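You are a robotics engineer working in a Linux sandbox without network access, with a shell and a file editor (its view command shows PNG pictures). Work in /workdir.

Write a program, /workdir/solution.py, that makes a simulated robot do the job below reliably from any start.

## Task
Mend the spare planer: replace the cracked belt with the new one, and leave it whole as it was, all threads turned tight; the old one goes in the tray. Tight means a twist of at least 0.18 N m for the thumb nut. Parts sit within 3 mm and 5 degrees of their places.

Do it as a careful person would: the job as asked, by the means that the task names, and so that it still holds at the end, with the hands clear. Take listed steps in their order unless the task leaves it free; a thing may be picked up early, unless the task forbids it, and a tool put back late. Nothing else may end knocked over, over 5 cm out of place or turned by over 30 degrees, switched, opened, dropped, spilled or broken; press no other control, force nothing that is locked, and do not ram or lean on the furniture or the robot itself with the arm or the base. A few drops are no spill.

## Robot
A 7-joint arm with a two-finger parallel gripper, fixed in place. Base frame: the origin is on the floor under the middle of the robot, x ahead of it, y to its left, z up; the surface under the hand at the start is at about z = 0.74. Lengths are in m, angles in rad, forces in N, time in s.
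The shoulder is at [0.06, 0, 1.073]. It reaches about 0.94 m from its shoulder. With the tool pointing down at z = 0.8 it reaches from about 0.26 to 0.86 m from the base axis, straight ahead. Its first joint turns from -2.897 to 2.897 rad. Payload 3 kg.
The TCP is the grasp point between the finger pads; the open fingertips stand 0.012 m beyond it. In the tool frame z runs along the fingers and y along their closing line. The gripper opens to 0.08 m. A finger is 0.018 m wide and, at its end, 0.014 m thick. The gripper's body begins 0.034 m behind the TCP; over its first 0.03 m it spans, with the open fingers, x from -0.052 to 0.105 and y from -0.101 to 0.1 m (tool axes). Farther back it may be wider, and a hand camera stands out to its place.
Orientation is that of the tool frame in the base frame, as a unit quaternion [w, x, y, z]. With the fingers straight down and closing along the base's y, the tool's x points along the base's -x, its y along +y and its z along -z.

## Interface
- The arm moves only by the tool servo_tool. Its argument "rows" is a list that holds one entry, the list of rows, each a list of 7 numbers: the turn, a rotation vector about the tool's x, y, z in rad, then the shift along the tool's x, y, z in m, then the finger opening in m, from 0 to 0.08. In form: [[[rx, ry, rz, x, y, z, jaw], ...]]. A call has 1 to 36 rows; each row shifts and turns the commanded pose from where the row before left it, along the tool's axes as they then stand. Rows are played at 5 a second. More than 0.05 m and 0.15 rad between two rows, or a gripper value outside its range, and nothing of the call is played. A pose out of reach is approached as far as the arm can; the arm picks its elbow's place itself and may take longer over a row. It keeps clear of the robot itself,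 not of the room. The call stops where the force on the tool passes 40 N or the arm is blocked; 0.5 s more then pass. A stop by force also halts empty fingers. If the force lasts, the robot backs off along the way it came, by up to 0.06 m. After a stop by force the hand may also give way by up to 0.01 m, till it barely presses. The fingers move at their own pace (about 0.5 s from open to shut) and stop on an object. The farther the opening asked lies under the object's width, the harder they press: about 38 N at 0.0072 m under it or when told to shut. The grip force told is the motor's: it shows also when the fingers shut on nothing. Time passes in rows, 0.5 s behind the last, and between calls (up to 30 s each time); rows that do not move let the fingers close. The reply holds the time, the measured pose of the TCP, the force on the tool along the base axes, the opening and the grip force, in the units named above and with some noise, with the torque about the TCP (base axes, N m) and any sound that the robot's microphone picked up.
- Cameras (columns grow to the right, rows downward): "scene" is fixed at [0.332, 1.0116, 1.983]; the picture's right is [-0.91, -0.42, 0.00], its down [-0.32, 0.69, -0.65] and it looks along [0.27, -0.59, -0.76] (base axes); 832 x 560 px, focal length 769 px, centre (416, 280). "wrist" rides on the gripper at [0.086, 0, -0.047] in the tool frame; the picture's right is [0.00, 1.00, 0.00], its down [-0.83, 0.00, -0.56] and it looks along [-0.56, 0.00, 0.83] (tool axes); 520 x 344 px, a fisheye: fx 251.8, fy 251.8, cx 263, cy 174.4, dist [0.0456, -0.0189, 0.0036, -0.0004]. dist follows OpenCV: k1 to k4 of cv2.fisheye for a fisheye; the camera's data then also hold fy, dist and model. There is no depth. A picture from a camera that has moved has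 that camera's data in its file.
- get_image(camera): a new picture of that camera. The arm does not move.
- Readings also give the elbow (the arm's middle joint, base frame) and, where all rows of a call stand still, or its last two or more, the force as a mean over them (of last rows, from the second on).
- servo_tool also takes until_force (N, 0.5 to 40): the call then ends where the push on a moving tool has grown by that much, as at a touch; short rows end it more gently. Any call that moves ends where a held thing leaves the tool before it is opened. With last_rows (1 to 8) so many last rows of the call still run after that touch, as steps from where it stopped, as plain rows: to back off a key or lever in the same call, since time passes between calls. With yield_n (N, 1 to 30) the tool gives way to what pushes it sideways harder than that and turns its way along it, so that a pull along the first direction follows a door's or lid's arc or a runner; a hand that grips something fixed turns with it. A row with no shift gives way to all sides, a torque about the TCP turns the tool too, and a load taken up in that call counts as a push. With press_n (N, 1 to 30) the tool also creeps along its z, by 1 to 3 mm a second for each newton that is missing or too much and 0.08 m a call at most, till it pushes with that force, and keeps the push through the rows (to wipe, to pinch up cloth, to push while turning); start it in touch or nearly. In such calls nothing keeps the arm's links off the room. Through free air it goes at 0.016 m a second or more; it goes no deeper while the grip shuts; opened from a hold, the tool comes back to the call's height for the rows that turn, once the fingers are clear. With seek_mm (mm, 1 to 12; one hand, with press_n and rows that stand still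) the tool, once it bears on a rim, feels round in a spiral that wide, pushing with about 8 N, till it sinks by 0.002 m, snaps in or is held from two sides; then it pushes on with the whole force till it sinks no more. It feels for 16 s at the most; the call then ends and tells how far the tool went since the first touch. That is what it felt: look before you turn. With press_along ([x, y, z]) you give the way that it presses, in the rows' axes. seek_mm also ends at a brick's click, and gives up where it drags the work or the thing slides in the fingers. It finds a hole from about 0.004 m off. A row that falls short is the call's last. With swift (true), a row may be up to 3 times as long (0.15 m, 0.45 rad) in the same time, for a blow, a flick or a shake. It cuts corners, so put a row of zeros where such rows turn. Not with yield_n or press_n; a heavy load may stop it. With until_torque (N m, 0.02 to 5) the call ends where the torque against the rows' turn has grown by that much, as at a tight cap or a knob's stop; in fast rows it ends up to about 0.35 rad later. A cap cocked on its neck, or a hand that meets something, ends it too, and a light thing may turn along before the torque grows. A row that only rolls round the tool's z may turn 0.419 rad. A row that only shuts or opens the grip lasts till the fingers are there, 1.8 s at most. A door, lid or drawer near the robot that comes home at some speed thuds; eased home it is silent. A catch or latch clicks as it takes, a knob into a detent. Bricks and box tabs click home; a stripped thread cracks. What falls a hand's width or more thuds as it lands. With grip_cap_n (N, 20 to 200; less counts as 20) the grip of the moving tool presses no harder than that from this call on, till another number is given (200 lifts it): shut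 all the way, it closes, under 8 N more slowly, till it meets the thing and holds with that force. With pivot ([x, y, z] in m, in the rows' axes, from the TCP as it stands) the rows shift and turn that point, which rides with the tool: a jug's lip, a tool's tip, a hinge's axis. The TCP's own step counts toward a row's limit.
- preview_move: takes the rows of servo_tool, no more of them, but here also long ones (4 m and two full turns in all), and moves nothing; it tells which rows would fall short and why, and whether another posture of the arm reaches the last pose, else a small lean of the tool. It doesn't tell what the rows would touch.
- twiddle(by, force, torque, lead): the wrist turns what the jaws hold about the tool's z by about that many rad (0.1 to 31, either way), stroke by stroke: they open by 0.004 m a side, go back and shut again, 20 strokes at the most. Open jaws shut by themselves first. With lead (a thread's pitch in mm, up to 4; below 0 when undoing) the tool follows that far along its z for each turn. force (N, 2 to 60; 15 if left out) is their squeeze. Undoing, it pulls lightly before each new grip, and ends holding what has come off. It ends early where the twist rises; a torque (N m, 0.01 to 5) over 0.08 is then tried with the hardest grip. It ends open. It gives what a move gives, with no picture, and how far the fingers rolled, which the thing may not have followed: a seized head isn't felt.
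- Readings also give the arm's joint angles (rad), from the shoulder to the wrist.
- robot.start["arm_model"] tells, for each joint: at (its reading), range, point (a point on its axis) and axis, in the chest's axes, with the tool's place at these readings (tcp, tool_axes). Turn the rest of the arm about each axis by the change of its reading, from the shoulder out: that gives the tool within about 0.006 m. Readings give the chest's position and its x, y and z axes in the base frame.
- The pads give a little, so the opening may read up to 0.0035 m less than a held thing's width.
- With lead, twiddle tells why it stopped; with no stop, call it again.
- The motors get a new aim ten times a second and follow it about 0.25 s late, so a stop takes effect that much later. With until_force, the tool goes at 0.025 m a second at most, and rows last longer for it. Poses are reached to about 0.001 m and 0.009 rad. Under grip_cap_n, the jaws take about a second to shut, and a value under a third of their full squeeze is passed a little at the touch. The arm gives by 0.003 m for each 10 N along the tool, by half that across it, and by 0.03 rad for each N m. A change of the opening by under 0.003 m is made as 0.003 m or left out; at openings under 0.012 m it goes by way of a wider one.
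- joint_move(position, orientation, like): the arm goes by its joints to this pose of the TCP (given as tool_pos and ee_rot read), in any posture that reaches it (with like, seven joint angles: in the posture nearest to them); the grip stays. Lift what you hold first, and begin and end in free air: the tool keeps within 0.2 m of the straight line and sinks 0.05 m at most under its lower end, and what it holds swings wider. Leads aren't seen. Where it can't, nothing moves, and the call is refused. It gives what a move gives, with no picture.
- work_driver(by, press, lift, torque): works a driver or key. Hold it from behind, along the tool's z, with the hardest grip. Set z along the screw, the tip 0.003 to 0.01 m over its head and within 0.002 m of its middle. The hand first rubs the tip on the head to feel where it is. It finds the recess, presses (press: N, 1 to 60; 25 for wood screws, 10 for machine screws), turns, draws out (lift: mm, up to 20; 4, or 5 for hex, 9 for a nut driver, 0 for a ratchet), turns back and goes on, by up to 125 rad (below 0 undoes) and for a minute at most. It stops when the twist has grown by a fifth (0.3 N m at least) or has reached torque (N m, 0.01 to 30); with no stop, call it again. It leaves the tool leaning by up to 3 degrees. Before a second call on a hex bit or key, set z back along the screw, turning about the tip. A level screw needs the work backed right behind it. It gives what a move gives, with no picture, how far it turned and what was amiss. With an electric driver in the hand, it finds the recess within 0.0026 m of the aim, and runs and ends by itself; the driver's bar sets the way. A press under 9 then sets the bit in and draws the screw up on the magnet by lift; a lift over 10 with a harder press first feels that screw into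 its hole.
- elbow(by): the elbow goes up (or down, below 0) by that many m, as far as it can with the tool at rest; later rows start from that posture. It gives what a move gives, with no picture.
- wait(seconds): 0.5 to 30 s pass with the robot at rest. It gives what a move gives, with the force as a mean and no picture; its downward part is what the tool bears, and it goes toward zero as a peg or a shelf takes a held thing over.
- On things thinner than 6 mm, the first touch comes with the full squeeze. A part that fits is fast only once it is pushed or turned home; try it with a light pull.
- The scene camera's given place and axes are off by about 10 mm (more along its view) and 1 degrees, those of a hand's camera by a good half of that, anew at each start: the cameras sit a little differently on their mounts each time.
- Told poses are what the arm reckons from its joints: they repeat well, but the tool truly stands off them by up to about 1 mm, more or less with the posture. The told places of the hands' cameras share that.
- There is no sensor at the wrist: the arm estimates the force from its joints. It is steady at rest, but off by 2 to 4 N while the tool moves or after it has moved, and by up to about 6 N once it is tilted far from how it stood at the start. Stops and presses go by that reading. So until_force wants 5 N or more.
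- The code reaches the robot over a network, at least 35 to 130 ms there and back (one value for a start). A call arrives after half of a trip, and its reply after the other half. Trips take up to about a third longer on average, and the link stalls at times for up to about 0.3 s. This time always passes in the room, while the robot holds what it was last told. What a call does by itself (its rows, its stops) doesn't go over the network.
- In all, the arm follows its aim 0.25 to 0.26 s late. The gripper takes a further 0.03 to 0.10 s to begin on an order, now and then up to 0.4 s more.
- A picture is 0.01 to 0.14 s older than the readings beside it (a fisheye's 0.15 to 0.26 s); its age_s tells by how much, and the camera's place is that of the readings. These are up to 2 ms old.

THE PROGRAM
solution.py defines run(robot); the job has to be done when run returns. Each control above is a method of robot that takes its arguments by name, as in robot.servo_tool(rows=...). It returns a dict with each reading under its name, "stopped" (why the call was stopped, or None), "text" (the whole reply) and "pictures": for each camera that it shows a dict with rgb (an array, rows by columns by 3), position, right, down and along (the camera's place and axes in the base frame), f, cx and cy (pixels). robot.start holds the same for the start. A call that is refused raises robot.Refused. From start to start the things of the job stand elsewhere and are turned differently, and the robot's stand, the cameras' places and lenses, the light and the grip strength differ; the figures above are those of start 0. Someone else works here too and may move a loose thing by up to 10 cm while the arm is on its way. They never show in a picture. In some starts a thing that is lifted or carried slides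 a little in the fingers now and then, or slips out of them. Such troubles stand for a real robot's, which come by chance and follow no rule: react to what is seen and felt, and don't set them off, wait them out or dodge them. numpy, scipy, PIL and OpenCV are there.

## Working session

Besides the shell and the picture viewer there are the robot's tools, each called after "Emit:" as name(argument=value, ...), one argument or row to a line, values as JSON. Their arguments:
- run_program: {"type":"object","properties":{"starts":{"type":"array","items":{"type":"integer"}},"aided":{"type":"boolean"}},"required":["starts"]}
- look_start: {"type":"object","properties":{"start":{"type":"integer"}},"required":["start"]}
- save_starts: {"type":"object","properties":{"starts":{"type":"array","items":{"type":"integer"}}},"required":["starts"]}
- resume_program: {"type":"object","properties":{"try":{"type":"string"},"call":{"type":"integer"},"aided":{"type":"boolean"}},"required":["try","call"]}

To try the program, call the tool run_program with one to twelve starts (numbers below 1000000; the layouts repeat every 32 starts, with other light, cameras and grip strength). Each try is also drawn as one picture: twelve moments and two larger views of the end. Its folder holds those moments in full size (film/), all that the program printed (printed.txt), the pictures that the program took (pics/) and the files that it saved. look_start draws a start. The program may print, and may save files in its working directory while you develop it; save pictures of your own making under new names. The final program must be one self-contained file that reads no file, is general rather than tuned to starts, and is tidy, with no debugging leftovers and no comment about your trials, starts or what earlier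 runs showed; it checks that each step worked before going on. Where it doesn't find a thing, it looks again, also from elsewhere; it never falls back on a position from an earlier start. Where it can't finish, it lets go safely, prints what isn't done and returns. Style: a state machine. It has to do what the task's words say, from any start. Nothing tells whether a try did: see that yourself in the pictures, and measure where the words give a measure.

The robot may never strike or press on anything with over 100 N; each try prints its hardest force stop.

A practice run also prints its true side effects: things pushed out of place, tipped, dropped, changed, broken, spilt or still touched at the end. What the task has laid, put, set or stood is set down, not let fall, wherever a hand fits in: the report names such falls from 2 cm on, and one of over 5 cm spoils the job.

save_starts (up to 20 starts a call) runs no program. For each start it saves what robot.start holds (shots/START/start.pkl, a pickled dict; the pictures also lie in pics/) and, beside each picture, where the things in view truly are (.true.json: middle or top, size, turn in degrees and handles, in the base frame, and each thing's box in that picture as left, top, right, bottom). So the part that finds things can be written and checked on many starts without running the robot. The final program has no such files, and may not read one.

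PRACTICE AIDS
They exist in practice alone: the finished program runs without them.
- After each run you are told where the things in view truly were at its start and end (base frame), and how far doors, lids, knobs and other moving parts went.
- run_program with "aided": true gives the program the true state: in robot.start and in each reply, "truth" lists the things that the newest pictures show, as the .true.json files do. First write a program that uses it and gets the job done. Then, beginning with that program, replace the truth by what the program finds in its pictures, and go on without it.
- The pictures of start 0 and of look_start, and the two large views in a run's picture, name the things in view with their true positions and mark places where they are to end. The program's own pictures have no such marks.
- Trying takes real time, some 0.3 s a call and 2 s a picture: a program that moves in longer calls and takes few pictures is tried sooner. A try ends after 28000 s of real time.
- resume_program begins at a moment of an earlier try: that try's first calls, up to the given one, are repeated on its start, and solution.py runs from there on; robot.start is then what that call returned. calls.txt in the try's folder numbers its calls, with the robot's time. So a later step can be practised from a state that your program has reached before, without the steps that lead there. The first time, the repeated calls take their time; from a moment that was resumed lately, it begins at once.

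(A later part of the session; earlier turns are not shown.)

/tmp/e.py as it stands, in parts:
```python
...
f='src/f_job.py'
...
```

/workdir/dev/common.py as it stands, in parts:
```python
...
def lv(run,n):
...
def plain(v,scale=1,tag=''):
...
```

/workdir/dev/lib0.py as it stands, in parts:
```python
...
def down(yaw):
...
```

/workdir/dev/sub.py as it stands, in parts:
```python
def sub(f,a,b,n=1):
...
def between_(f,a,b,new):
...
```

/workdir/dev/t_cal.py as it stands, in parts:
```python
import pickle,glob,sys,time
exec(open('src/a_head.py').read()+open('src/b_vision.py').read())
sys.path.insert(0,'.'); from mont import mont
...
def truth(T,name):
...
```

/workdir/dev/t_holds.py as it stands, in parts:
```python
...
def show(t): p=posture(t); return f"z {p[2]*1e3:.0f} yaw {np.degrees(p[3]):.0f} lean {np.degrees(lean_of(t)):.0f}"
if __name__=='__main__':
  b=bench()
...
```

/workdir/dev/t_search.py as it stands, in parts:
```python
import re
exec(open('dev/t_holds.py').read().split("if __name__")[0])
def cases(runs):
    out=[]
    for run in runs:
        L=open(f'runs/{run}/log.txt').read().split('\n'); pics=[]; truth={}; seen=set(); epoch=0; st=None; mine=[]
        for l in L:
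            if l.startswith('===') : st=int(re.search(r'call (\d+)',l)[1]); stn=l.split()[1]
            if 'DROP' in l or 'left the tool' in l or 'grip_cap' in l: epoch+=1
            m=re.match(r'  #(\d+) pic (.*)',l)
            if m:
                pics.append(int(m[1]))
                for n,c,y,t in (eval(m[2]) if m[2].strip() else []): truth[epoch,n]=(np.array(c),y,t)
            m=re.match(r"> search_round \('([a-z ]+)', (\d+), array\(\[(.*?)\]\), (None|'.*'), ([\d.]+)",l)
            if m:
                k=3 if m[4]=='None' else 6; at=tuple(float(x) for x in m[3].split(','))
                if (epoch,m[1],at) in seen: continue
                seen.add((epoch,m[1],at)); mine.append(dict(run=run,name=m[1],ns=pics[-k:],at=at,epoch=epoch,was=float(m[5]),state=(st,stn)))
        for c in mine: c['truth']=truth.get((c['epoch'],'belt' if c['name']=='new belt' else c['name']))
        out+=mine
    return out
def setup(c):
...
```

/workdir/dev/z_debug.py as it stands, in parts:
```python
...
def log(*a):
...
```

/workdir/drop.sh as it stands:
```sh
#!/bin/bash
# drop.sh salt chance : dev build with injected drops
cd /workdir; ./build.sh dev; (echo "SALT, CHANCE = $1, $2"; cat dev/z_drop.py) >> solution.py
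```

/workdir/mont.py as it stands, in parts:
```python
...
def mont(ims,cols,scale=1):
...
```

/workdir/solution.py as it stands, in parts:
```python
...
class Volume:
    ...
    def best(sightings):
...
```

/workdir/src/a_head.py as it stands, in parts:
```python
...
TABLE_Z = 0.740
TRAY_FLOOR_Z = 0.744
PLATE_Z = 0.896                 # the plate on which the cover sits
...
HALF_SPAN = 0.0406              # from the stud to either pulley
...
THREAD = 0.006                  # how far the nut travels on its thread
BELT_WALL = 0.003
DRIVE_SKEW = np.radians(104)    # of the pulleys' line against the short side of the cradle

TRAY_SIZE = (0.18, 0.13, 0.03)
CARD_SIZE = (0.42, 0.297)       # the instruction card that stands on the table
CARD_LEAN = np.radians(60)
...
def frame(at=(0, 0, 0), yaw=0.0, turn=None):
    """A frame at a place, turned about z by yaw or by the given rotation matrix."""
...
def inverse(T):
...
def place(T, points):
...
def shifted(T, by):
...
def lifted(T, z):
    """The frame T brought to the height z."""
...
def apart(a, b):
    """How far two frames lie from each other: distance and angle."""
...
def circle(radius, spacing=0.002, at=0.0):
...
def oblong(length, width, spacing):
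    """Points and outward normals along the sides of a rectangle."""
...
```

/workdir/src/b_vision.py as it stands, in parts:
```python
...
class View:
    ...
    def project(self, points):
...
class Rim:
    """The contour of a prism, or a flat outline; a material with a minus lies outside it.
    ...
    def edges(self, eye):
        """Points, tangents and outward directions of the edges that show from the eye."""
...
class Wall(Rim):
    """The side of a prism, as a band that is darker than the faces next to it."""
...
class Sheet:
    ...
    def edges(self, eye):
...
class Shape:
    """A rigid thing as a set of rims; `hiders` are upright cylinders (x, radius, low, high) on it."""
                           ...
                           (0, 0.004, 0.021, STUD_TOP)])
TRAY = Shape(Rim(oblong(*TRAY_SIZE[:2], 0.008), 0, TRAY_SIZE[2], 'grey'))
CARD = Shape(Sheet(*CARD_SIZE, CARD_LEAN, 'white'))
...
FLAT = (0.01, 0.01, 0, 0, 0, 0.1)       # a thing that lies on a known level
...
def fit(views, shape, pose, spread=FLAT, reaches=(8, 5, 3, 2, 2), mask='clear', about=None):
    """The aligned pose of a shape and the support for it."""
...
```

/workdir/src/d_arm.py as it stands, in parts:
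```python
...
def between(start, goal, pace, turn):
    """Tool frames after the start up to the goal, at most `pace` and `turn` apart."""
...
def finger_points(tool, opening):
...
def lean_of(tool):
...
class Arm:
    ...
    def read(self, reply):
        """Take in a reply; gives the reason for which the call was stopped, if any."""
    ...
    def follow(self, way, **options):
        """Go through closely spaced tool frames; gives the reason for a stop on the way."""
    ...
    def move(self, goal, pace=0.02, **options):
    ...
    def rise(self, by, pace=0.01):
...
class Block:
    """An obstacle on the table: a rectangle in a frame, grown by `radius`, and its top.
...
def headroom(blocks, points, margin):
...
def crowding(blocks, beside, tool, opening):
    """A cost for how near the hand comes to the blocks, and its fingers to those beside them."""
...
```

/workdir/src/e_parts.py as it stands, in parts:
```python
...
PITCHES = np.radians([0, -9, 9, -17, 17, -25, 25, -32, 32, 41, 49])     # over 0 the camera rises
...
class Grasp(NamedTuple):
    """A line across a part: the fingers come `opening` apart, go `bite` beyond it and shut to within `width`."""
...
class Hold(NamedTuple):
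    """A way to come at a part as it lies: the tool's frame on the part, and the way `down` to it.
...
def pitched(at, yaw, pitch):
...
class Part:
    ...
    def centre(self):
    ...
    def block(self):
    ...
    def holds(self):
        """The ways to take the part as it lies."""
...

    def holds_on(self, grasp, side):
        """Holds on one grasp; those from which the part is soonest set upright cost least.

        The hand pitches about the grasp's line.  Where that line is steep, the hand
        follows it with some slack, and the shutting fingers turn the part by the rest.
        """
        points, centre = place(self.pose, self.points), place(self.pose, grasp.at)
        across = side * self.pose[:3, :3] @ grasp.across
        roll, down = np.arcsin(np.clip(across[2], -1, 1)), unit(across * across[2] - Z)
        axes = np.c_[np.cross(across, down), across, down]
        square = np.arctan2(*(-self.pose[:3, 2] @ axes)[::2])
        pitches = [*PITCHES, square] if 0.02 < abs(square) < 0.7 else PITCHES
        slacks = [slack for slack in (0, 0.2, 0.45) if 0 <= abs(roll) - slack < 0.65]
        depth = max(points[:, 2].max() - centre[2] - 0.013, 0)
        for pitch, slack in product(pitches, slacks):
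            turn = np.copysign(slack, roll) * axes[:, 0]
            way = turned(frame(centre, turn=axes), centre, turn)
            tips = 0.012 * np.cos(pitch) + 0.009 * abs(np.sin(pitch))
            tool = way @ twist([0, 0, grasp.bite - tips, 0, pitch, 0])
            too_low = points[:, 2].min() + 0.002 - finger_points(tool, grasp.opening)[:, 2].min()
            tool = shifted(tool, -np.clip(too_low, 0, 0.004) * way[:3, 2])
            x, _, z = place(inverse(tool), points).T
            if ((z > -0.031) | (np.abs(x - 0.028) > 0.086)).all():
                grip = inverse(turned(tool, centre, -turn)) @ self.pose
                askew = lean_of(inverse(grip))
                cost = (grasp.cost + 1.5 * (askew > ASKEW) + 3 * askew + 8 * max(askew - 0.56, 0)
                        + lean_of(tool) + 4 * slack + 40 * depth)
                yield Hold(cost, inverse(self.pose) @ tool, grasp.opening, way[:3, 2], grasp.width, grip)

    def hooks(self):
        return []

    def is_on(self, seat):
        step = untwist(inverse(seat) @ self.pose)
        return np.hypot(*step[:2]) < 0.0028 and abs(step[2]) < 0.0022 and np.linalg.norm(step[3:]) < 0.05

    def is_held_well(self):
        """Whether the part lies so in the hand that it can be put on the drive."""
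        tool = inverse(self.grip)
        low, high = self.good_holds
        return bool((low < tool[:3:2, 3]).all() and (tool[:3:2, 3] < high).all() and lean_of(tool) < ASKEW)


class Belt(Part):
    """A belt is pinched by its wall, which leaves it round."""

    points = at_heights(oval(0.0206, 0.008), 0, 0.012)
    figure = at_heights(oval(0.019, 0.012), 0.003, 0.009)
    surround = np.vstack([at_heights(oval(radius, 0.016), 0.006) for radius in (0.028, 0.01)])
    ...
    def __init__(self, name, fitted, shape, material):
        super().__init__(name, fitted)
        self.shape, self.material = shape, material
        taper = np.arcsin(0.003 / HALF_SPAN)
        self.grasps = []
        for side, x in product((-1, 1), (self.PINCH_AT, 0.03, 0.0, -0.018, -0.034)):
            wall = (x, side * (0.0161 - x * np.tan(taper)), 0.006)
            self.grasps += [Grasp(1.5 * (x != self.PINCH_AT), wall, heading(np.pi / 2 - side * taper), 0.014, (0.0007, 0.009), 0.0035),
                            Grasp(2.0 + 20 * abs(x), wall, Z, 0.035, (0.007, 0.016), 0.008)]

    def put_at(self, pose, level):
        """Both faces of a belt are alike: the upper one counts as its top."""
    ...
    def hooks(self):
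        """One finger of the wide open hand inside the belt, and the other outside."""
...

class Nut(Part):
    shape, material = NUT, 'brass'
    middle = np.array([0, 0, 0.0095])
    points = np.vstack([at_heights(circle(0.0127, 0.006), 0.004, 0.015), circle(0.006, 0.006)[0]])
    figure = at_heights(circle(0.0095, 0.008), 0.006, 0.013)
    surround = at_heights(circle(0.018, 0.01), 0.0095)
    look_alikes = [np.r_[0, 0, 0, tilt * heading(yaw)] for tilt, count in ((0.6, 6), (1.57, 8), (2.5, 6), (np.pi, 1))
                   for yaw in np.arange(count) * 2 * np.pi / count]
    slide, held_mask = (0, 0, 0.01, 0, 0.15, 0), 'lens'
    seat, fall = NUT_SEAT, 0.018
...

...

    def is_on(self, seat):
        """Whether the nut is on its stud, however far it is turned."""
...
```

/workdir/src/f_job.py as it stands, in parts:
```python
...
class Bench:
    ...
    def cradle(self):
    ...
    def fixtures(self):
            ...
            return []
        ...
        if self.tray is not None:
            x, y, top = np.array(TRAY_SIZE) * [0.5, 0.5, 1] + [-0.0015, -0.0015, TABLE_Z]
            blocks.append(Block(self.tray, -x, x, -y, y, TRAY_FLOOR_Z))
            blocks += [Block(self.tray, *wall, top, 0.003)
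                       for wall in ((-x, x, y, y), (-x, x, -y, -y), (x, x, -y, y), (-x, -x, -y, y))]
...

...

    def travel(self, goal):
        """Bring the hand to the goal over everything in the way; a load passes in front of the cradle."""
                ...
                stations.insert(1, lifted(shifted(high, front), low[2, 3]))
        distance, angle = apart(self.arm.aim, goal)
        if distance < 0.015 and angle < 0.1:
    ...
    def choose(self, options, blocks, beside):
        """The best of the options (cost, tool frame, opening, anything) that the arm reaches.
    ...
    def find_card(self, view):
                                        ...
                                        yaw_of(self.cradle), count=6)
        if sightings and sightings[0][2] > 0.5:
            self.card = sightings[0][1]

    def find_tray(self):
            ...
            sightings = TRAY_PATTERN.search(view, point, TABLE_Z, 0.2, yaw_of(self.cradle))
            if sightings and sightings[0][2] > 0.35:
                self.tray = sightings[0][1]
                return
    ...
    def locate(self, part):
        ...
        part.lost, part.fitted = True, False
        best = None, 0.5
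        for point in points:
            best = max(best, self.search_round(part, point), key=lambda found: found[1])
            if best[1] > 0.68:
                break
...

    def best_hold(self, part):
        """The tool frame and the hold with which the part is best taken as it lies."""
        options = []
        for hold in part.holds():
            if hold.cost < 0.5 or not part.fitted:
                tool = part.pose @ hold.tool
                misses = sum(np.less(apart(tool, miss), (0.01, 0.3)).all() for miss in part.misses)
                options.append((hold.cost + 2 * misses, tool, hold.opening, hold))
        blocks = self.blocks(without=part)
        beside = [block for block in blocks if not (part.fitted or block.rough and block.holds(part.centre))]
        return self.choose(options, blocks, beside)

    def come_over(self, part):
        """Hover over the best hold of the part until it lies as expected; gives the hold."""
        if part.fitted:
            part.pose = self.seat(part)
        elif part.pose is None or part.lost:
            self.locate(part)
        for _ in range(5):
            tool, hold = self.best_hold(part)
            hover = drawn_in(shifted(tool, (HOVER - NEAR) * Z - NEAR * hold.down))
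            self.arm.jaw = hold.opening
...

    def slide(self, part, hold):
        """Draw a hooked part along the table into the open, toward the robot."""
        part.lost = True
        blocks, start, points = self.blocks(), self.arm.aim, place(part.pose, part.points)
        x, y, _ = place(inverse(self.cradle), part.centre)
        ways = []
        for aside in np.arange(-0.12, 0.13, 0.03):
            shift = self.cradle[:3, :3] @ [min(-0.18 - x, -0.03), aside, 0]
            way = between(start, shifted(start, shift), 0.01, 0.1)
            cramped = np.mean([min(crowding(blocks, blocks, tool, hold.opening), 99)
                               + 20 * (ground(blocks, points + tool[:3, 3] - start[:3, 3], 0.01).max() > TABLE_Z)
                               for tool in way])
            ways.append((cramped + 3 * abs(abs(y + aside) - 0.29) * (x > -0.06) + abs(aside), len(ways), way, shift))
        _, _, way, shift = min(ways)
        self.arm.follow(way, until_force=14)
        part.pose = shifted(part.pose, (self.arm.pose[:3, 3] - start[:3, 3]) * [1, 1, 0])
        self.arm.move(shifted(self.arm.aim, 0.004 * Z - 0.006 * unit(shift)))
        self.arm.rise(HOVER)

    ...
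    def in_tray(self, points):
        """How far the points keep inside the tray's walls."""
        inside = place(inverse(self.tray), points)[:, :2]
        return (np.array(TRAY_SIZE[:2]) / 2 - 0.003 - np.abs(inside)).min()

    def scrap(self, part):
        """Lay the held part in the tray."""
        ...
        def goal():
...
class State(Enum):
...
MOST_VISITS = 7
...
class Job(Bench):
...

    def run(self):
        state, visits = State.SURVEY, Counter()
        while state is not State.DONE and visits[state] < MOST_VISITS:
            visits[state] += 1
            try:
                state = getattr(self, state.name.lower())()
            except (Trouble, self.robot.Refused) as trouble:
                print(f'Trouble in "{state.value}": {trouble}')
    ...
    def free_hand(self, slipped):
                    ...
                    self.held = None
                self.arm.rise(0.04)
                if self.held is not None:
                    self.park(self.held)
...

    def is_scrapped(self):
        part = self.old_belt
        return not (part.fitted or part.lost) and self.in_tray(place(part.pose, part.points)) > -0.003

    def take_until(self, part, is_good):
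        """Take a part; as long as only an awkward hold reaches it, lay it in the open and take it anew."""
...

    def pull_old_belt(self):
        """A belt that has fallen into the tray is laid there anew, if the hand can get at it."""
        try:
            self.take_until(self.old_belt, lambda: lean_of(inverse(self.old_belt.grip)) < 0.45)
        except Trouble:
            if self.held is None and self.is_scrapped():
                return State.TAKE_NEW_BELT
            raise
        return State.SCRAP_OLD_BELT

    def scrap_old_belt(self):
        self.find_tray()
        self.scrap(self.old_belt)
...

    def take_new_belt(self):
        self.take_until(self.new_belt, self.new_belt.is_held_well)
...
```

```bash
cd /workdir && cat > dev/t_tray.py <<'EOF'
import re
exec(open('dev/t_holds.py').read().split("if __name__")[0])
D=[]
for run in sorted(f[5:] for f in glob.glob('runs/02[267]_*')):
    L=open(f'runs/{run}/log.txt').read().split('\n'); st=None; pic=None; trays=[]
    for l in L:
        if l.startswith('==='): st=l.split()[1]
        m=re.match(r'  #(\d+) pic',l)
        if m: pic=int(m[1])
        m=re.match(r'> find_tray \[([-\d.]+) ([-\d.]+) ([-\d.]+) yaw ([-\d.]+)',l)
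        if m: trays.append((pic,frame(np.array([float(m[k]) for k in (1,2,3)])/1e3,np.radians(float(m[4])))))
        if st=='scrap_old_belt' and l.startswith('> inspect'):
            v=lv(run,pic); far=lv(run,trays[0][0]); D.append((run,far,v,trays[0][1],[t for n,t in far.truth.items() if 'tray' in n][0])); break
print(D[0][4])
def O(t): return oblong(.18-2*t,.13-2*t,.008)
S={'now':TRAY}
for t in (.002,.003,.004):
    S[f'in{t}']=Shape(Wall(O(t),.004,.03,'dark',inner=True))
S['both']=Shape(Wall(O(.002),.004,.03,'dark',inner=True),Rim(O(0),0,.03,'grey'))
S['walls']=Shape(Wall(O(.002),.004,.03,'dark',inner=True),Wall(O(0),0,.03,'dark'))
S['top']=Shape(Wall(O(.002),.004,.03,'dark',inner=True),Rim(O(0),.03,.03))
for k,sh in S.items():
    R_=[]
    for run,far,v,T0,t in D:
        T1,b1=fit([far],sh,T0,FLAT,(7,5,3,3,2,2)); T2,b2=fit([v],sh,T1,FLAT,(12,8,5,3,2,2))
        e=lambda T:np.linalg.norm(T[:2,3]-t['centre'][:2])*1e3
        F=[fit([v],sh,shifted(T1,T1[:3,:3]@d),FLAT,(12,8,5,3,2,2))[1] for d in (.04*X,-.04*X,.04*Y,-.04*Y)]
        R_.append((e(T1),b1,e(T2),b2,max(F),b2-max(F)))
    R_=np.array(R_); print(k,'mean',R_.mean(0).round(2),'min',R_.min(0).round(2),'max',R_.max(0).round(2))
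ims=[]
for run,far,v,T0,t in D[:3]:
    T=frame([*t['centre'][:2],TABLE_Z],np.radians(t['yaw']))
    for w in (far,v):
        a=plain(w,1)
        for rim,e in S['both'].edges(place(inverse(T),w.eye)):
            for p in w.project(place(T,e[:,:3])): cv2.circle(a,tuple((p+.5).astype(int)),0,(0,0,255),-1)
        ims.append(a)
cv2.imwrite('v/a.png',mont(ims[:4],2))
EOF
python3 dev/t_tray.py
```

```text
{'name': 'tray', 'centre': [0.768, -0.26, 0.755], 'size': [0.13, 0.18, 0.03], 'yaw': -88.0, 'tilt': 0, 'foot_top_z': [0.74, 0.77]}
now mean [5.58 0.52 3.02 0.53 0.41 0.12] min [ 0.82  0.42  0.31  0.37  0.25 -0.04] max [7.97 0.68 9.4  0.78 0.53 0.33]
in0.002 mean [2.31 0.83 2.34 0.38 0.38 0.01] min [ 0.3   0.7   0.55  0.28  0.26 -0.2 ] max [ 3.75  1.   10.78  0.49  0.53  0.15]
in0.003 mean [1.27 0.83 2.02 0.47 0.4  0.07] min [ 0.15  0.7   0.06  0.32  0.29 -0.16] max [ 2.34  1.   11.33  0.59  0.52  0.21]
in0.004 mean [1.13 0.83 2.82 0.43 0.39 0.03] min [ 0.21  0.7   0.86  0.22  0.27 -0.28] max [ 2.41  1.   12.62  0.58  0.53  0.17]
both mean [2.67 0.58 1.64 0.39 0.31 0.08] min [ 1.29  0.45  0.39  0.34  0.25 -0.04] max [5.25 0.73 3.62 0.46 0.4  0.18]
walls mean [1.86 0.75 1.85 0.38 0.3  0.08] min [ 0.46  0.55  0.36  0.25  0.2  -0.03] max [2.91 0.99 5.75 0.48 0.41 0.24]
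top mean [2.25 0.6  2.35 0.4  0.37 0.03] min [ 0.52  0.53  0.23  0.31  0.29 -0.08] max [4.56 0.72 4.53 0.52 0.47 0.14]
```

View /workdir/v/a.png

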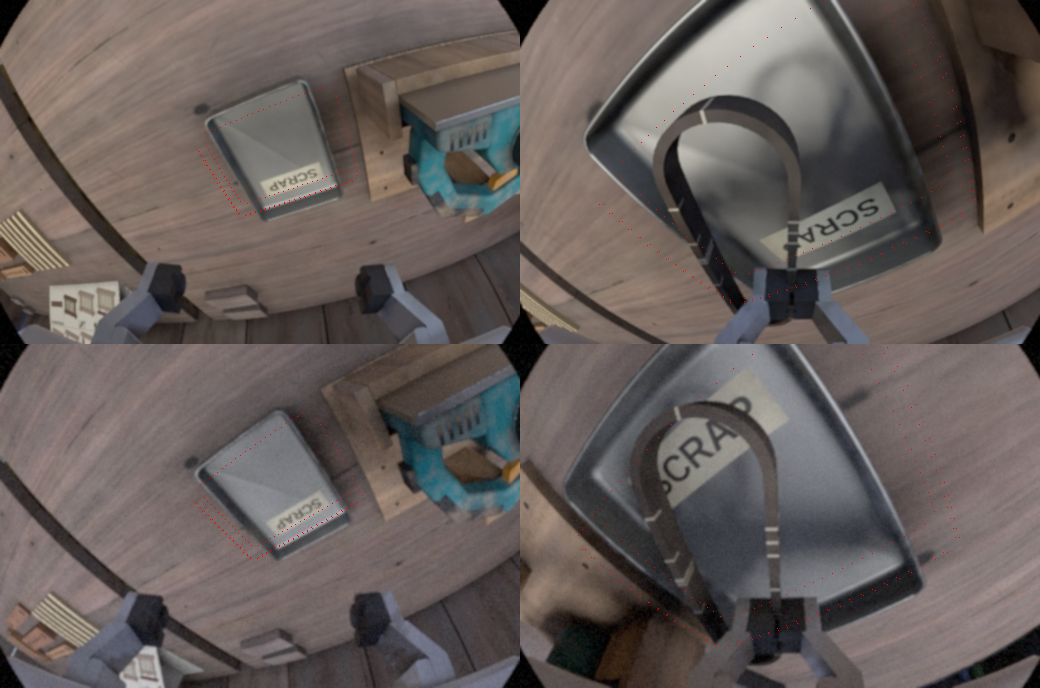

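```bash
cd /workdir && python3 - <<'EOF'
exec(open('dev/sub.py').read())
f='src/b_vision.py'
sub(f,"TRAY = Shape(Rim(oblong(*TRAY_SIZE[:2], 0.008), 0, TRAY_SIZE[2], 'grey'))","TRAY = Shape(Wall(oblong(*TRAY_INSIDE, 0.008), TRAY_FLOOR_Z - TABLE_Z, TRAY_HEIGHT, 'dark', inner=True))")
f='src/a_head.py'
sub(f,"TRAY_SIZE = (0.18, 0.13, 0.03)\n","TRAY_INSIDE = np.array([0.174, 0.124])\nTRAY_HEIGHT = 0.03\n")
sub(f,"BELT_WALL = 0.003\n","")
f='src/e_parts.py'
sub(f,'''    def hooks(self):
        return []

''','''    def hooks(self):
        return []

    def bearings(self):
        """Places, in the base frame, at which fingertips can bear on the part."""
        points = place(self.pose, self.points)
        crest = points[points[:, 2] > points[:, 2].max() - 0.004]
        return crest[::len(crest) // 6 + 1] - 0.0025 * Z

    def drags(self):
        """Ways to bear on a low-lying part with the shut fingers, so as to slide it."""
        for point, yaw, pitch in product(self.bearings(), np.radians(range(0, 360, 15)), PITCHES):
            if self.lowest < TABLE_Z + 0.02:
                tool = pitched(point, yaw, pitch)
                tips = finger_points(tool, 0.0)
                tool = shifted(tool, point - tips[tips[:, 2] < tips[:, 2].min() + 0.001].mean(0))
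                yield Hold(1 + 2 * abs(pitch), inverse(self.pose) @ tool, 0.0)

''')
sub(f,'''                            Grasp(2.0 + 20 * abs(x), wall, Z, 0.035, (0.007, 0.016), 0.008)]
''','''                            Grasp(2.0 + 20 * abs(x), wall, Z, 0.035, (0.007, 0.016), 0.008)]
        self.grasps.append(Grasp(2.5, (-HALF_SPAN - 0.018, 0, 0.006), X, 0.018, (0.0007, 0.009), 0.0035))
''')
between_(f,'''    def hooks(self):
        """The shut fingers bear''','class Nut(Part)','''    def bearings(self):
        """The fingers bear on the cover's top, or stand in it where it lies upside down."""
        if abs(self.pose[2, 2]) < 0.99:
            return super().bearings()
        return place(self.pose, [(x, 0, 0.0225 if self.pose[2, 2] > 0 else 0.017) for x in (-0.038, 0.0, 0.033)])


''')
f='src/f_job.py'
sub(f,"x, y, top = np.array(TRAY_SIZE) * [0.5, 0.5, 1] + [-0.0015, -0.0015, TABLE_Z]","x, y = TRAY_INSIDE / 2 + 0.0015")
sub(f,"Block(self.tray, *wall, top, 0.003)","Block(self.tray, *wall, TABLE_Z + TRAY_HEIGHT, 0.003)")
sub(f,"return (np.array(TRAY_SIZE[:2]) / 2 - 0.003 - np.abs(inside)).min()","return (TRAY_INSIDE / 2 - np.abs(inside)).min()")
between_(f,"    def travel(self, goal):","        distance, angle = apart(self.arm.aim, goal)",'''    def detour(self, start, goal):
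        """Stations that take a load between the drive and the cradle's sides over the bare table in front."""
        if start[2, 3] < goal[2, 3]:
            return self.detour(goal, start)[::-1]
        (x, y, _), (x_low, y_low, _) = place(inverse(self.cradle), [start[:3, 3], goal[:3, 3]])
        if x < -0.1 or abs(y) > 0.17 or abs(y_low) < 0.17:
            return []
        lane = [lifted(shifted(start, self.cradle[:3, :3] @ [-0.16 - x, 0.25 * (y_low - y), 0]), goal[2, 3])]
        return lane + [shifted(goal, self.cradle[:3, :3] @ [-0.15 - x_low, 0, 0])] * int(x_low > -0.1)

    def travel(self, goal):
        """Bring the hand to the goal over everything in the way."""
        stations, load = [self.arm.aim, goal], np.zeros((1, 3))
        if self.held is not None:
            load = place(self.held.grip, self.held.points)
            stations[1:1] = self.detour(*stations)
''')
sub(f,"if sightings and sightings[0][2] > 0.35:\n                self.tray","if sightings and sightings[0][2] > 0.5:\n                self.tray")
sub(f,"        best = None, 0.5\n","        best = None, 0.57\n")
sub(f,"if best[1] > 0.68:","if best[1] > 0.66:")
between_(f,"    def best_hold(self, part):","    def come_over(self, part):",'''    def best_hold(self, part):
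        """The tool frame and the hold with which the part is best taken as it lies, or else dragged."""
        def options(holds):
            for hold in holds:
                tool = part.pose @ hold.tool
                misses = sum(np.less(apart(tool, miss), (0.01, 0.3)).all() for miss in part.misses)
                yield hold.cost + 2 * misses, tool, hold.opening, hold

        blocks = self.blocks(without=part)
        if part.fitted:
            return self.choose(options(hold for hold in part.holds() if hold.cost < 0.5), blocks, [])
        beside = [block for block in blocks if not (block.rough and block.holds(part.centre))]
        try:
            return self.choose(options(part.holds()), blocks, beside)
        except Trouble:
            part.lost = True
            found = self.choose(options(part.drags()), blocks, beside)
            part.lost = False
            return found

''')
between_(f,"    def slide(self, part, hold):","        self.arm.follow(way, until_force=14)",'''    def slide(self, part, hold):
        """Draw a hooked part into the open, toward the robot; in the tray, to its middle."""
        part.lost = True
        blocks, start, points = self.blocks(), self.arm.aim, place(part.pose, part.points)
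        x, y, _ = place(inverse(self.cradle), part.centre)

        def cost(aside, shift):
            cramped = [min(crowding(blocks, blocks, tool, hold.opening), 99)
                       + 20 * (headroom(blocks, points + tool[:3, 3] - start[:3, 3], 0.01) < -0.006)
                       for tool in between(start, shifted(start, shift), 0.01, 0.1)]
            return np.mean(cramped) + 3 * abs(abs(y + aside) - 0.29) * (x > -0.06) + abs(aside)

        if self.in_tray(part.centre[None]) > 0:
            shift = (self.tray[:3, 3] - part.centre) * [1, 1, 0]
        else:
            _, shift = min(((aside, self.cradle[:3, :3] @ [min(-0.18 - x, -0.03), aside, 0])
                            for aside in np.arange(-0.12, 0.13, 0.03)), key=lambda way: cost(*way))
''')
sub(f,"        self.arm.follow(way, until_force=14)","        self.arm.move(shifted(start, shift), 0.01, until_force=14)")
sub(f,'''                self.arm.rise(0.04)
                if self.held''','''                if self.arm.aim[2, 3] < PLATE_Z + 0.15:
                    self.arm.rise(0.04)
                if self.held''')
between_(f,"    def is_scrapped(self):","    def take_until",'''    def is_scrapped(self):
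        part = self.old_belt
        return not part.fitted and self.in_tray(place(part.pose, part.points)) > -0.005

''')
between_(f,"    def pull_old_belt(self):","    def take_new_belt",'''    def pull_old_belt(self):
        """Also a belt that has fallen into the tray is taken up, to be set down there."""
        self.find_tray()
        self.take_until(self.old_belt, lambda: lean_of(inverse(self.old_belt.grip)) < 0.45)
        return State.SCRAP_OLD_BELT

    def scrap_old_belt(self):
        self.scrap(self.old_belt)
        self.find_tray()
        return State.TAKE_NEW_BELT if self.is_scrapped() else State.PULL_OLD_BELT

''')
EOF
cat > dev/t_s7.py <<'EOF'
exec(open('dev/t_search.py').read().split("if __name__=='__main__':\n    name")[0])
for i,(c,pose) in pickle.load(open('dev/hard.pkl','rb')).items():
    b,part,fx,pt,vs=setup(c); part.pose=pose; t0=time.time()
    try: t,h=b.best_hold(part); print(i,show(t),round(h.cost,2),h.width,(h.tool[:3,3]*1e3).round(),round(time.time()-t0,1))
    except Trouble as e: print(i,e)
EOF
python3 dev/t_s7.py; python3 dev/t_holds.py; grep -n TRAY_SIZE src/*.py
```

```text
65 z 767 yaw 90 lean 9 1.31 None [24. 11. 23.] 0.8
33 z 773 yaw -30 lean 18 20.53 (0.0007, 0.009) [-59.  11.   6.] 0.3
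76 z 917 yaw -15 lean 22 1.28 (0.0007, 0.009) [22. 17. 16.] 0.1
87 z 765 yaw 81 lean 32 5.2 (0.0007, 0.009) [-59.   4.  17.] 0.8
thumb nut z 936 yaw 14 lean 0 0.0 [0.    0.    0.015] 0.03
belt cover z 915 yaw -76 lean 0 0.0 [-0.003  0.     0.019] 0.02
cracked belt z 915 yaw -72 lean 0 0.0 [ 0.018  -0.0148  0.0145] 0.04
thumb nut (-0.16, 0) 0 0.0 z 755 yaw 0 lean 0 cost 0.0 at [ 0.  0. 15.] open 0.045 hook False askew 0 (0.0s) -> lay z 755 yaw 0 lean 0 give 0 (0.0s)
thumb nut (-0.072, 0) 0 180.0 z 757 yaw 180 lean 49 cost 23.0 at [ 0.  0. -2.] open 0.045 hook False askew 131 (0.2s) -> lay z 757 yaw 0 lean 24 give 107 (0.3s)
thumb nut (-0.2, 0.1) 0.5 90.0 z 761 yaw -61 lean 49 cost 5.7 at [ 0.  8. 10.] open 0.045 hook False askew 41 (0.0s) -> lay z 759 yaw -27 lean 32 give 12 (0.2s)
thumb nut (-0.072, 0.1) 0 90.0 z 761 yaw 180 lean 49 cost 18.2 at [0. 8. 8.] open 0.035 hook False askew 90 (0.5s) -> lay z 767 yaw 19 lean 32 give 58 (0.2s)
thumb nut (-0.072, 0.1) 1.57 90.0 z 761 yaw 180 lean 49 cost 24.6 at [0. 8. 9.] open 0.045 hook False askew 139 (0.7s) -> lay z 761 yaw -90 lean 49 give 90 (0.1s)
thumb nut (-0.2, 0.1) 0.5 31.0 z 763 yaw -31 lean 31 cost 0.5 at [-3.  5. 20.] open 0.045 hook False askew 0 (0.1s) -> lay z 760 yaw -60 lean 0 give 0 (0.0s)
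belt cover (-0.16, -0.1) 0 0.0 z 759 yaw 0 lean 0 cost 0.0 at [-3.  0. 19.] open 0.068 hook False askew 0 (0.0s) -> lay z 759 yaw 0 lean 0 give 0 (0.0s)
belt cover (-0.1, -0.1) 1.5 0.0 z 777 yaw -0 lean 25 cost 1.9 at [33. -3. 37.] open 0.0 hook True askew 25 (1.2s)
belt cover (-0.2, -0.1) 0.3 180.0 z 762 yaw 17 lean 32 cost 26.6 at [-25.   0.   3.] open 0.068 hook False askew 148 (0.0s) -> lay z 824 yaw 180 lean 70 give 78 (0.0s)
belt cover (-0.1, -0.1) 1.3 180.0 z 763 yaw 0 lean 32 cost 2.1 at [-38.   1.   2.] open 0.0 hook True askew 148 (1.6s)
belt cover (-0.2, -0.1) 0.3 90.0 z 791 yaw 17 lean 0 cost 16.3 at [-30.  25.  13.] open 0.045 hook False askew 90 (0.0s) -> lay z 787 yaw 0 lean 40 give 50 (0.2s)
new belt (0, 0.25) 0 0.0 z 754 yaw -4 lean 0 cost 0.0 at [18. 15. 14.] open 0.014 hook False askew 0 (0.2s) -> lay z 754 yaw -4 lean 0 give 0 (0.0s)
new belt (0.12, 0.23) 1 0.0 z 759 yaw -3 lean 25 cost 1.7 at [ 1. 26. 19.] open 0.08 hook True askew 25 (1.2s)
new belt (-0.09, 0) 1.57 0.0 z 759 yaw -15 lean 32 cost 1.9 at [-82.  16.  19.] open 0.08 hook True askew 32 (2.9s)
new belt (-0.2, 0) 0.5 90.0 z 772 yaw -61 lean 49 cost 8.5 at [-59.  11.   6.] open 0.018 hook False askew 41 (0.0s) -> lay z 768 yaw -56 lean 37 give 12 (0.2s)
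new belt (-0.2, 0) 0.5 46.0 z 777 yaw 24 lean 34 cost 1.4 at [17. 17. 15.] open 0.014 hook False askew 11 (0.1s) -> lay z 755 yaw -4 lean 0 give 0 (0.0s)
cracked belt (0.025, -0.293) 1.5 0.0 z 758 yaw 82 lean 0 cost 0.0 at [18. 15. 14.] open 0.014 hook False askew 0 (0.0s) -> lay z 754 yaw -4 lean 0 give 0 (0.0s)
```

```bash
cd /workdir && python3 - <<'EOF'
exec(open('dev/sub.py').read())
f='src/e_parts.py'
between_(f,"    def drags(self):","    def is_on(self, seat):",'''    def drags(self):
        """Ways to set the shut fingers on or in a part that lies low, so as to slide it."""
        if self.lowest > TABLE_Z + 0.02:
            return
        for point, yaw, pitch in product(self.bearings(), np.radians(range(0, 360, 15)), PITCHES):
            tool = pitched(point, yaw, pitch)
            tips = finger_points(tool, 0.0)
            tool = inverse(self.pose) @ shifted(tool, point - tips[tips[:, 2] < tips[:, 2].min() + 0.001].mean(0))
            x, y, z = place(inverse(tool), self.figure).T
            if not ((np.abs(x) < 0.012) & (np.abs(y) < 0.017) & (z < 0.009)).any():
                yield Hold(1 + 2 * abs(pitch), tool, 0.0)

''')
sub(f,'''    def hooks(self):
        """One finger of the wide open hand''','''    def holds_on(self, grasp, side):
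        """A finger gets into the belt only through its open face."""
        return [hold for hold in super().holds_on(grasp, side) if grasp.across[2] or hold.down @ self.pose[:3, 2] < -0.6]

    def bearings(self):
        if self.pose[2, 2] < 0.99:
            return super().bearings()
        return place(self.pose, [(x, 0, 0.004) for x in (-0.036, -0.015, 0.005, 0.025)])

    def hooks(self):
        """One finger of the wide open hand''')
f='src/f_job.py'
between_(f,"    def run(self):","            try:\n                state = getattr",'''    def run(self):
        state, self.visits = State.SURVEY, Counter()
        while state is not State.DONE and self.visits[state] < MOST_VISITS:
            self.visits[state] += 1
''')
sub(f,'''        self.find_tray()
        self.take_until(self.old_belt,''','''        self.find_tray()
        if self.visits[State.PULL_OLD_BELT] == MOST_VISITS and self.is_scrapped():
            print('Not done: the cracked belt has fallen into the tray and could not be set down anew')
            return State.TAKE_NEW_BELT
        self.take_until(self.old_belt,''')
EOF
python3 dev/t_s7.py; python3 dev/t_holds.py | tail -9; ./drop.sh 1 0.6
```

```text
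65 z 761 yaw 135 lean 9 1.31 None [26.  7. 17.] 0.6
33 z 789 yaw -0 lean 0 1.0 None [-52.  27.   0.] 0.6
76 z 917 yaw -15 lean 22 1.28 (0.0007, 0.009) [22. 17. 16.] 0.1
87 z 765 yaw 81 lean 32 5.2 (0.0007, 0.009) [-59.   4.  17.] 0.8
belt cover (-0.2, -0.1) 0.3 180.0 z 762 yaw 17 lean 32 cost 26.6 at [-25.   0.   3.] open 0.068 hook False askew 148 (0.0s) -> lay z 824 yaw 180 lean 70 give 78 (0.0s)
belt cover (-0.1, -0.1) 1.3 180.0 z 763 yaw 0 lean 32 cost 2.1 at [-38.   1.   2.] open 0.0 hook True askew 148 (1.0s)
belt cover (-0.2, -0.1) 0.3 90.0 z 791 yaw 17 lean 0 cost 16.3 at [-30.  25.  13.] open 0.045 hook False askew 90 (0.0s) -> lay z 787 yaw 0 lean 40 give 50 (0.2s)
new belt (0, 0.25) 0 0.0 z 754 yaw -4 lean 0 cost 0.0 at [18. 15. 14.] open 0.014 hook False askew 0 (0.2s) -> lay z 754 yaw -4 lean 0 give 0 (0.0s)
new belt (0.12, 0.23) 1 0.0 z 759 yaw -3 lean 25 cost 1.7 at [ 1. 26. 19.] open 0.08 hook True askew 25 (1.2s)
new belt (-0.09, 0) 1.57 0.0 z 759 yaw -15 lean 32 cost 1.9 at [-82.  16.  19.] open 0.08 hook True askew 32 (3.2s)
new belt (-0.2, 0) 0.5 90.0 z 781 yaw 29 lean 0 cost 16.3 at [ 0. 20.  6.] open 0.035 hook False askew 90 (0.0s) -> lay z 778 yaw 0 lean 32 give 58 (0.2s)
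new belt (-0.2, 0) 0.5 46.0 z 777 yaw 24 lean 34 cost 1.4 at [17. 17. 15.] open 0.014 hook False askew 11 (0.1s) -> lay z 755 yaw -4 lean 0 give 0 (0.0s)
cracked belt (0.025, -0.293) 1.5 0.0 z 758 yaw 82 lean 0 cost 0.0 at [18. 15. 14.] open 0.014 hook False askew 0 (0.0s) -> lay z 754 yaw -4 lean 0 give 0 (0.0s)
1974 solution.py
```

Emit:
run_program(
  starts=[0,4,5,6,10,11,12,13],
  aided=true,
)

```text
start 0: the program ran to its end; ended at 1296 s after 539 calls; force stops 0; side effects: none; picture: runs/028_start0/film.png
truly, at the start (base frame, m): belt middle [0.705, 0.337, 0.746], turned 142.0 degrees; belt cover middle [0.694, 0.03, 0.908], turned -76.0 degrees; thumb nut middle [0.693, 0.033, 0.928], turned -90.0 degrees; service scrap top [0.718, -0.26, 0.744], turned -88.0 degrees
truly, at the end (base frame, m): belt cover middle [0.694, 0.03, 0.908], turned -76.0 degrees; thumb nut middle [0.693, 0.033, 0.928], turned -135.0 degrees; cracked belt middle [0.736, -0.263, 0.75], turned -26.0 degrees; service scrap top [0.718, -0.26, 0.744], turned -88.0 degrees; spare planer middle [0.742, 0.016, 0.846], turned -90.0 degrees
injected drop: belt cover
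Trouble in "lay the belt cover aside": dropped
injected drop: cracked belt
Trouble in "lay the cracked belt in the tray": dropped
injected drop: thumb nut
Trouble in "put the thumb nut on its stud": dropped
Trouble in "turn the thumb nut tight": the thumb nut is not tight
Trouble in "put the thumb nut on its stud": the thumb nut has moved in the fingers
The planer has its new belt.

start 4: the program ran to its end; ended at 1366 s after 879 calls; force stops 0; side effects: none; picture: runs/028_start4/film.png
truly, at the start (base frame, m): belt middle [0.51, 0.622, 0.746], turned -150.0 degrees; belt cover middle [0.646, 0.476, 0.908], turned -31.0 degrees; thumb nut middle [0.644, 0.478, 0.928], turned -45.0 degrees; service scrap top [0.868, 0.288, 0.744], turned -43.0 degrees
truly, at the end (base frame, m): 
injected drop: thumb nut
Trouble in "lay the thumb nut aside": dropped
injected drop: belt cover
Trouble in "lay the belt cover aside": dropped
injected drop: cracked belt
Trouble in "lay the cracked belt in the tray": dropped
Trouble in "take off the cracked belt": the cracked belt does not come into the open
Trouble in "take off the cracked belt": the cracked belt does not come into the open
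injected drop: new belt
Trouble in "put the new belt on the pulleys": dropped
Trouble in "take the new belt": the fingers have not got the new belt
Trouble in "take the belt cover": the hand was held back
Trouble in "take the belt cover": there is no way for the hand to get there
Trouble in "take the belt cover": there is no way for the hand to get there
Trouble in "take the belt cover": there is no way for the hand to get there
Trouble in "take the belt cover": there is no way for the hand to get there
Trouble in "take the belt cover": there is no way for the hand to get there
Trouble in "take the belt cover": there is no way for the hand to get there
Not done: take the belt cover; put the belt cover back; take the thumb nut; put the thumb nut on its stud; turn the thumb nut tight

start 5: the program ran to its end; ended at 885 s after 340 calls; force stops 0; side effects: none; picture: runs/028_start5/film.png
truly, at the start (base frame, m): belt middle [0.409, 0.642, 0.746], turned -72.0 degrees; belt cover middle [0.576, 0.476, 0.908], turned -31.0 degrees; thumb nut middle [0.573, 0.478, 0.928], turned -45.0 degrees; service scrap top [0.798, 0.288, 0.744], turned -43.0 degrees; spare planer middle [0.62, 0.5, 0.846], turned -45.0 degrees
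truly, at the end (base frame, m): belt cover middle [0.575, 0.476, 0.908], turned -31.0 degrees; thumb nut middle [0.573, 0.478, 0.928], turned 87.0 degrees; cracked belt middle [0.78, 0.281, 0.75], turned 15.0 degrees; service scrap top [0.798, 0.288, 0.744], turned -43.0 degrees; spare planer middle [0.62, 0.5, 0.846], turned -45.0 degrees
injected drop: cracked belt
Trouble in "lay the cracked belt in the tray": dropped
Trouble in "take the thumb nut": the part has slipped out of the fingers
The planer has its new belt.

start 6: the program ran to its end; ended at 837 s after 315 calls; force stops 0; side effects: none; picture: runs/028_start6/film.png
truly, at the start (base frame, m): belt middle [0.781, 0.205, 0.746], turned 125.0 degrees; belt cover middle [0.794, -0.02, 0.908], turned -76.0 degrees; thumb nut middle [0.793, -0.017, 0.928], turned -90.0 degrees; service scrap top [0.818, -0.31, 0.744], turned -88.0 degrees
truly, at the end (base frame, m): belt cover middle [0.793, -0.021, 0.908], turned -76.0 degrees; thumb nut middle [0.792, -0.018, 0.928], turned -139.0 degrees; cracked belt middle [0.799, -0.319, 0.75], turned 32.0 degrees; service scrap top [0.818, -0.31, 0.744], turned -88.0 degrees; spare planer middle [0.842, -0.035, 0.846], turned -90.0 degrees
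injected drop: belt cover
Trouble in "lay the belt cover aside": dropped
injected drop: thumb nut
Trouble in "put the thumb nut on its stud": dropped
The planer has its new belt.

start 10: the program ran to its end; ended at 1392 s after 698 calls; force stops 0; side effects: none; picture: runs/028_start10/film.png
truly, at the start (base frame, m): belt middle [0.813, 0.198, 0.746], turned -45.0 degrees; belt cover middle [0.744, -0.02, 0.908], turned -76.0 degrees; thumb nut middle [0.743, -0.017, 0.928], turned -90.0 degrees; service scrap top [0.768, -0.31, 0.744], turned -88.0 degrees
truly, at the end (base frame, m): belt cover middle [0.743, -0.021, 0.908], turned -75.0 degrees; thumb nut middle [0.742, -0.018, 0.928], turned -107.0 degrees; cracked belt middle [0.77, -0.311, 0.75], turned -31.0 degrees; service scrap top [0.768, -0.31, 0.744], turned -88.0 degrees; spare planer middle [0.791, -0.036, 0.846], turned -90.0 degrees
injected drop: thumb nut
Trouble in "take off the thumb nut": dropped
injected drop: belt cover
Trouble in "take off the belt cover": dropped
injected drop: cracked belt
Trouble in "lay the cracked belt in the tray": dropped
injected drop: new belt
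Trouble in "put the new belt on the pulleys": dropped
injected drop: belt cover
Trouble in "put the belt cover back": dropped
Trouble in "take the belt cover": the fingers came down on something at the belt cover
Trouble in "take the belt cover": the fingers came down on something at the belt cover
injected drop: thumb nut
Trouble in "put the thumb nut on its stud": dropped
The planer has its new belt.

start 11: the program ran to its end; ended at 2514 s after 1499 calls; force stops 0; side effects: service worn belt was dropped, not set down; picture: runs/028_start11/film.png
truly, at the start (base frame, m): belt middle [0.71, 0.247, 0.746], turned -175.0 degrees; belt cover middle [0.744, -0.07, 0.908], turned -76.0 degrees; thumb nut middle [0.743, -0.067, 0.928], turned -90.0 degrees; service scrap top [0.768, -0.36, 0.744], turned -88.0 degrees
truly, at the end (base frame, m): belt middle [0.71, 0.247, 0.746], turned -175.0 degrees; belt cover middle [0.614, -0.094, 0.752], turned -77.0 degrees; thumb nut middle [0.55, -0.078, 0.747], turned 44.0 degrees; cracked belt middle [0.666, -0.085, 0.756], turned -92.0 degrees; service scrap top [0.768, -0.36, 0.744], turned -88.0 degrees; spare planer middle [0.793, -0.083, 0.846], turned -89.0 degrees; leaflet middle [1.06, 0.26, 0.873], turned -79.0 degrees
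injected drop: belt cover
Trouble in "lay the belt cover aside": dropped
injected drop: cracked belt
Trouble in "lay the cracked belt in the tray": dropped
Trouble in "take off the cracked belt": the cracked belt is not to be seen
Trouble in "take off the cracked belt": the fingers came down on something at the cracked belt
Trouble in "take off the cracked belt": the cracked belt is not to be seen
Trouble in "take off the cracked belt": the cracked belt is not to be seen
Trouble in "take off the cracked belt": the cracked belt is not to be seen
Trouble in "take off the cracked belt": the cracked belt is not to be seen
Not done: take off the cracked belt; lay the cracked belt in the tray; take the new belt; put the new belt on the pulleys; take the belt cover; put the belt cover back; take the thumb nut; put the thumb nut on its stud; turn the thumb nut tight

start 12: the program ran to its end; ended at 912 s after 626 calls; force stops 0; side effects: service cover on the floor; picture: runs/028_start12/film.png
truly, at the start (base frame, m): belt middle [0.584, 0.086, 0.746], turned -30.0 degrees; belt cover middle [0.694, -0.12, 0.908], turned -76.0 degrees; thumb nut middle [0.693, -0.117, 0.928], turned -90.0 degrees; service scrap top [0.718, -0.41, 0.744], turned -88.0 degrees
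truly, at the end (base frame, m): belt middle [0.584, 0.086, 0.746], turned -30.0 degrees; thumb nut middle [0.502, -0.127, 0.747], turned -109.0 degrees; cracked belt middle [0.531, -0.007, 0.746], turned 1.0 degrees; service scrap top [0.718, -0.41, 0.744], turned -88.0 degrees; spare planer middle [0.742, -0.135, 0.846], turned -90.0 degrees
injected drop: belt cover
Trouble in "lay the belt cover aside": dropped
Trouble in "take off the belt cover": the arm was stopped on its way: it falls short
Trouble in "lay the cracked belt in the tray": there is no way for the hand to get there
Trouble in "lay the cracked belt in the tray": there is no way for the hand to get there
Trouble in "lay the cracked belt in the tray": there is no way for the hand to get there
Trouble in "lay the cracked belt in the tray": there is no way for the hand to get there
Trouble in "lay the cracked belt in the tray": there is no way for the hand to get there
Trouble in "lay the cracked belt in the tray": there is no way for the hand to get there
Trouble in "lay the cracked belt in the tray": there is no way for the hand to get there
Not done: take off the cracked belt; lay the cracked belt in the tray; take the new belt; put the new belt on the pulleys; take the belt cover; put the belt cover back; take the thumb nut; put the thumb nut on its stud; turn the thumb nut tight

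start 13: the program ran to its end; ended at 1093 s after 488 calls; force stops 0; side effects: none; picture: runs/028_start13/film.png
truly, at the start (base frame, m): belt middle [0.659, 0.175, 0.746], turned 46.0 degrees; belt cover middle [0.744, -0.12, 0.908], turned -76.0 degrees; thumb nut middle [0.743, -0.117, 0.928], turned -90.0 degrees; service scrap top [0.768, -0.41, 0.744], turned -88.0 degrees
truly, at the end (base frame, m): belt cover middle [0.745, -0.119, 0.908], turned -76.0 degrees; thumb nut middle [0.744, -0.116, 0.928], turned 94.0 degrees; cracked belt middle [0.75, -0.409, 0.75], turned 33.0 degrees; spare planer middle [0.794, -0.133, 0.846], turned -90.0 degrees
Trouble in "lay the thumb nut aside": the part has slipped out of the fingers
injected drop: new belt
Trouble in "put the new belt on the pulleys": dropped
Trouble in "put the new belt on the pulleys": the part has slipped out of the fingers
injected drop: belt cover
Trouble in "put the belt cover back": dropped
Trouble in "take the belt cover": the part has slipped out of the fingers
The planer has its new belt.
```

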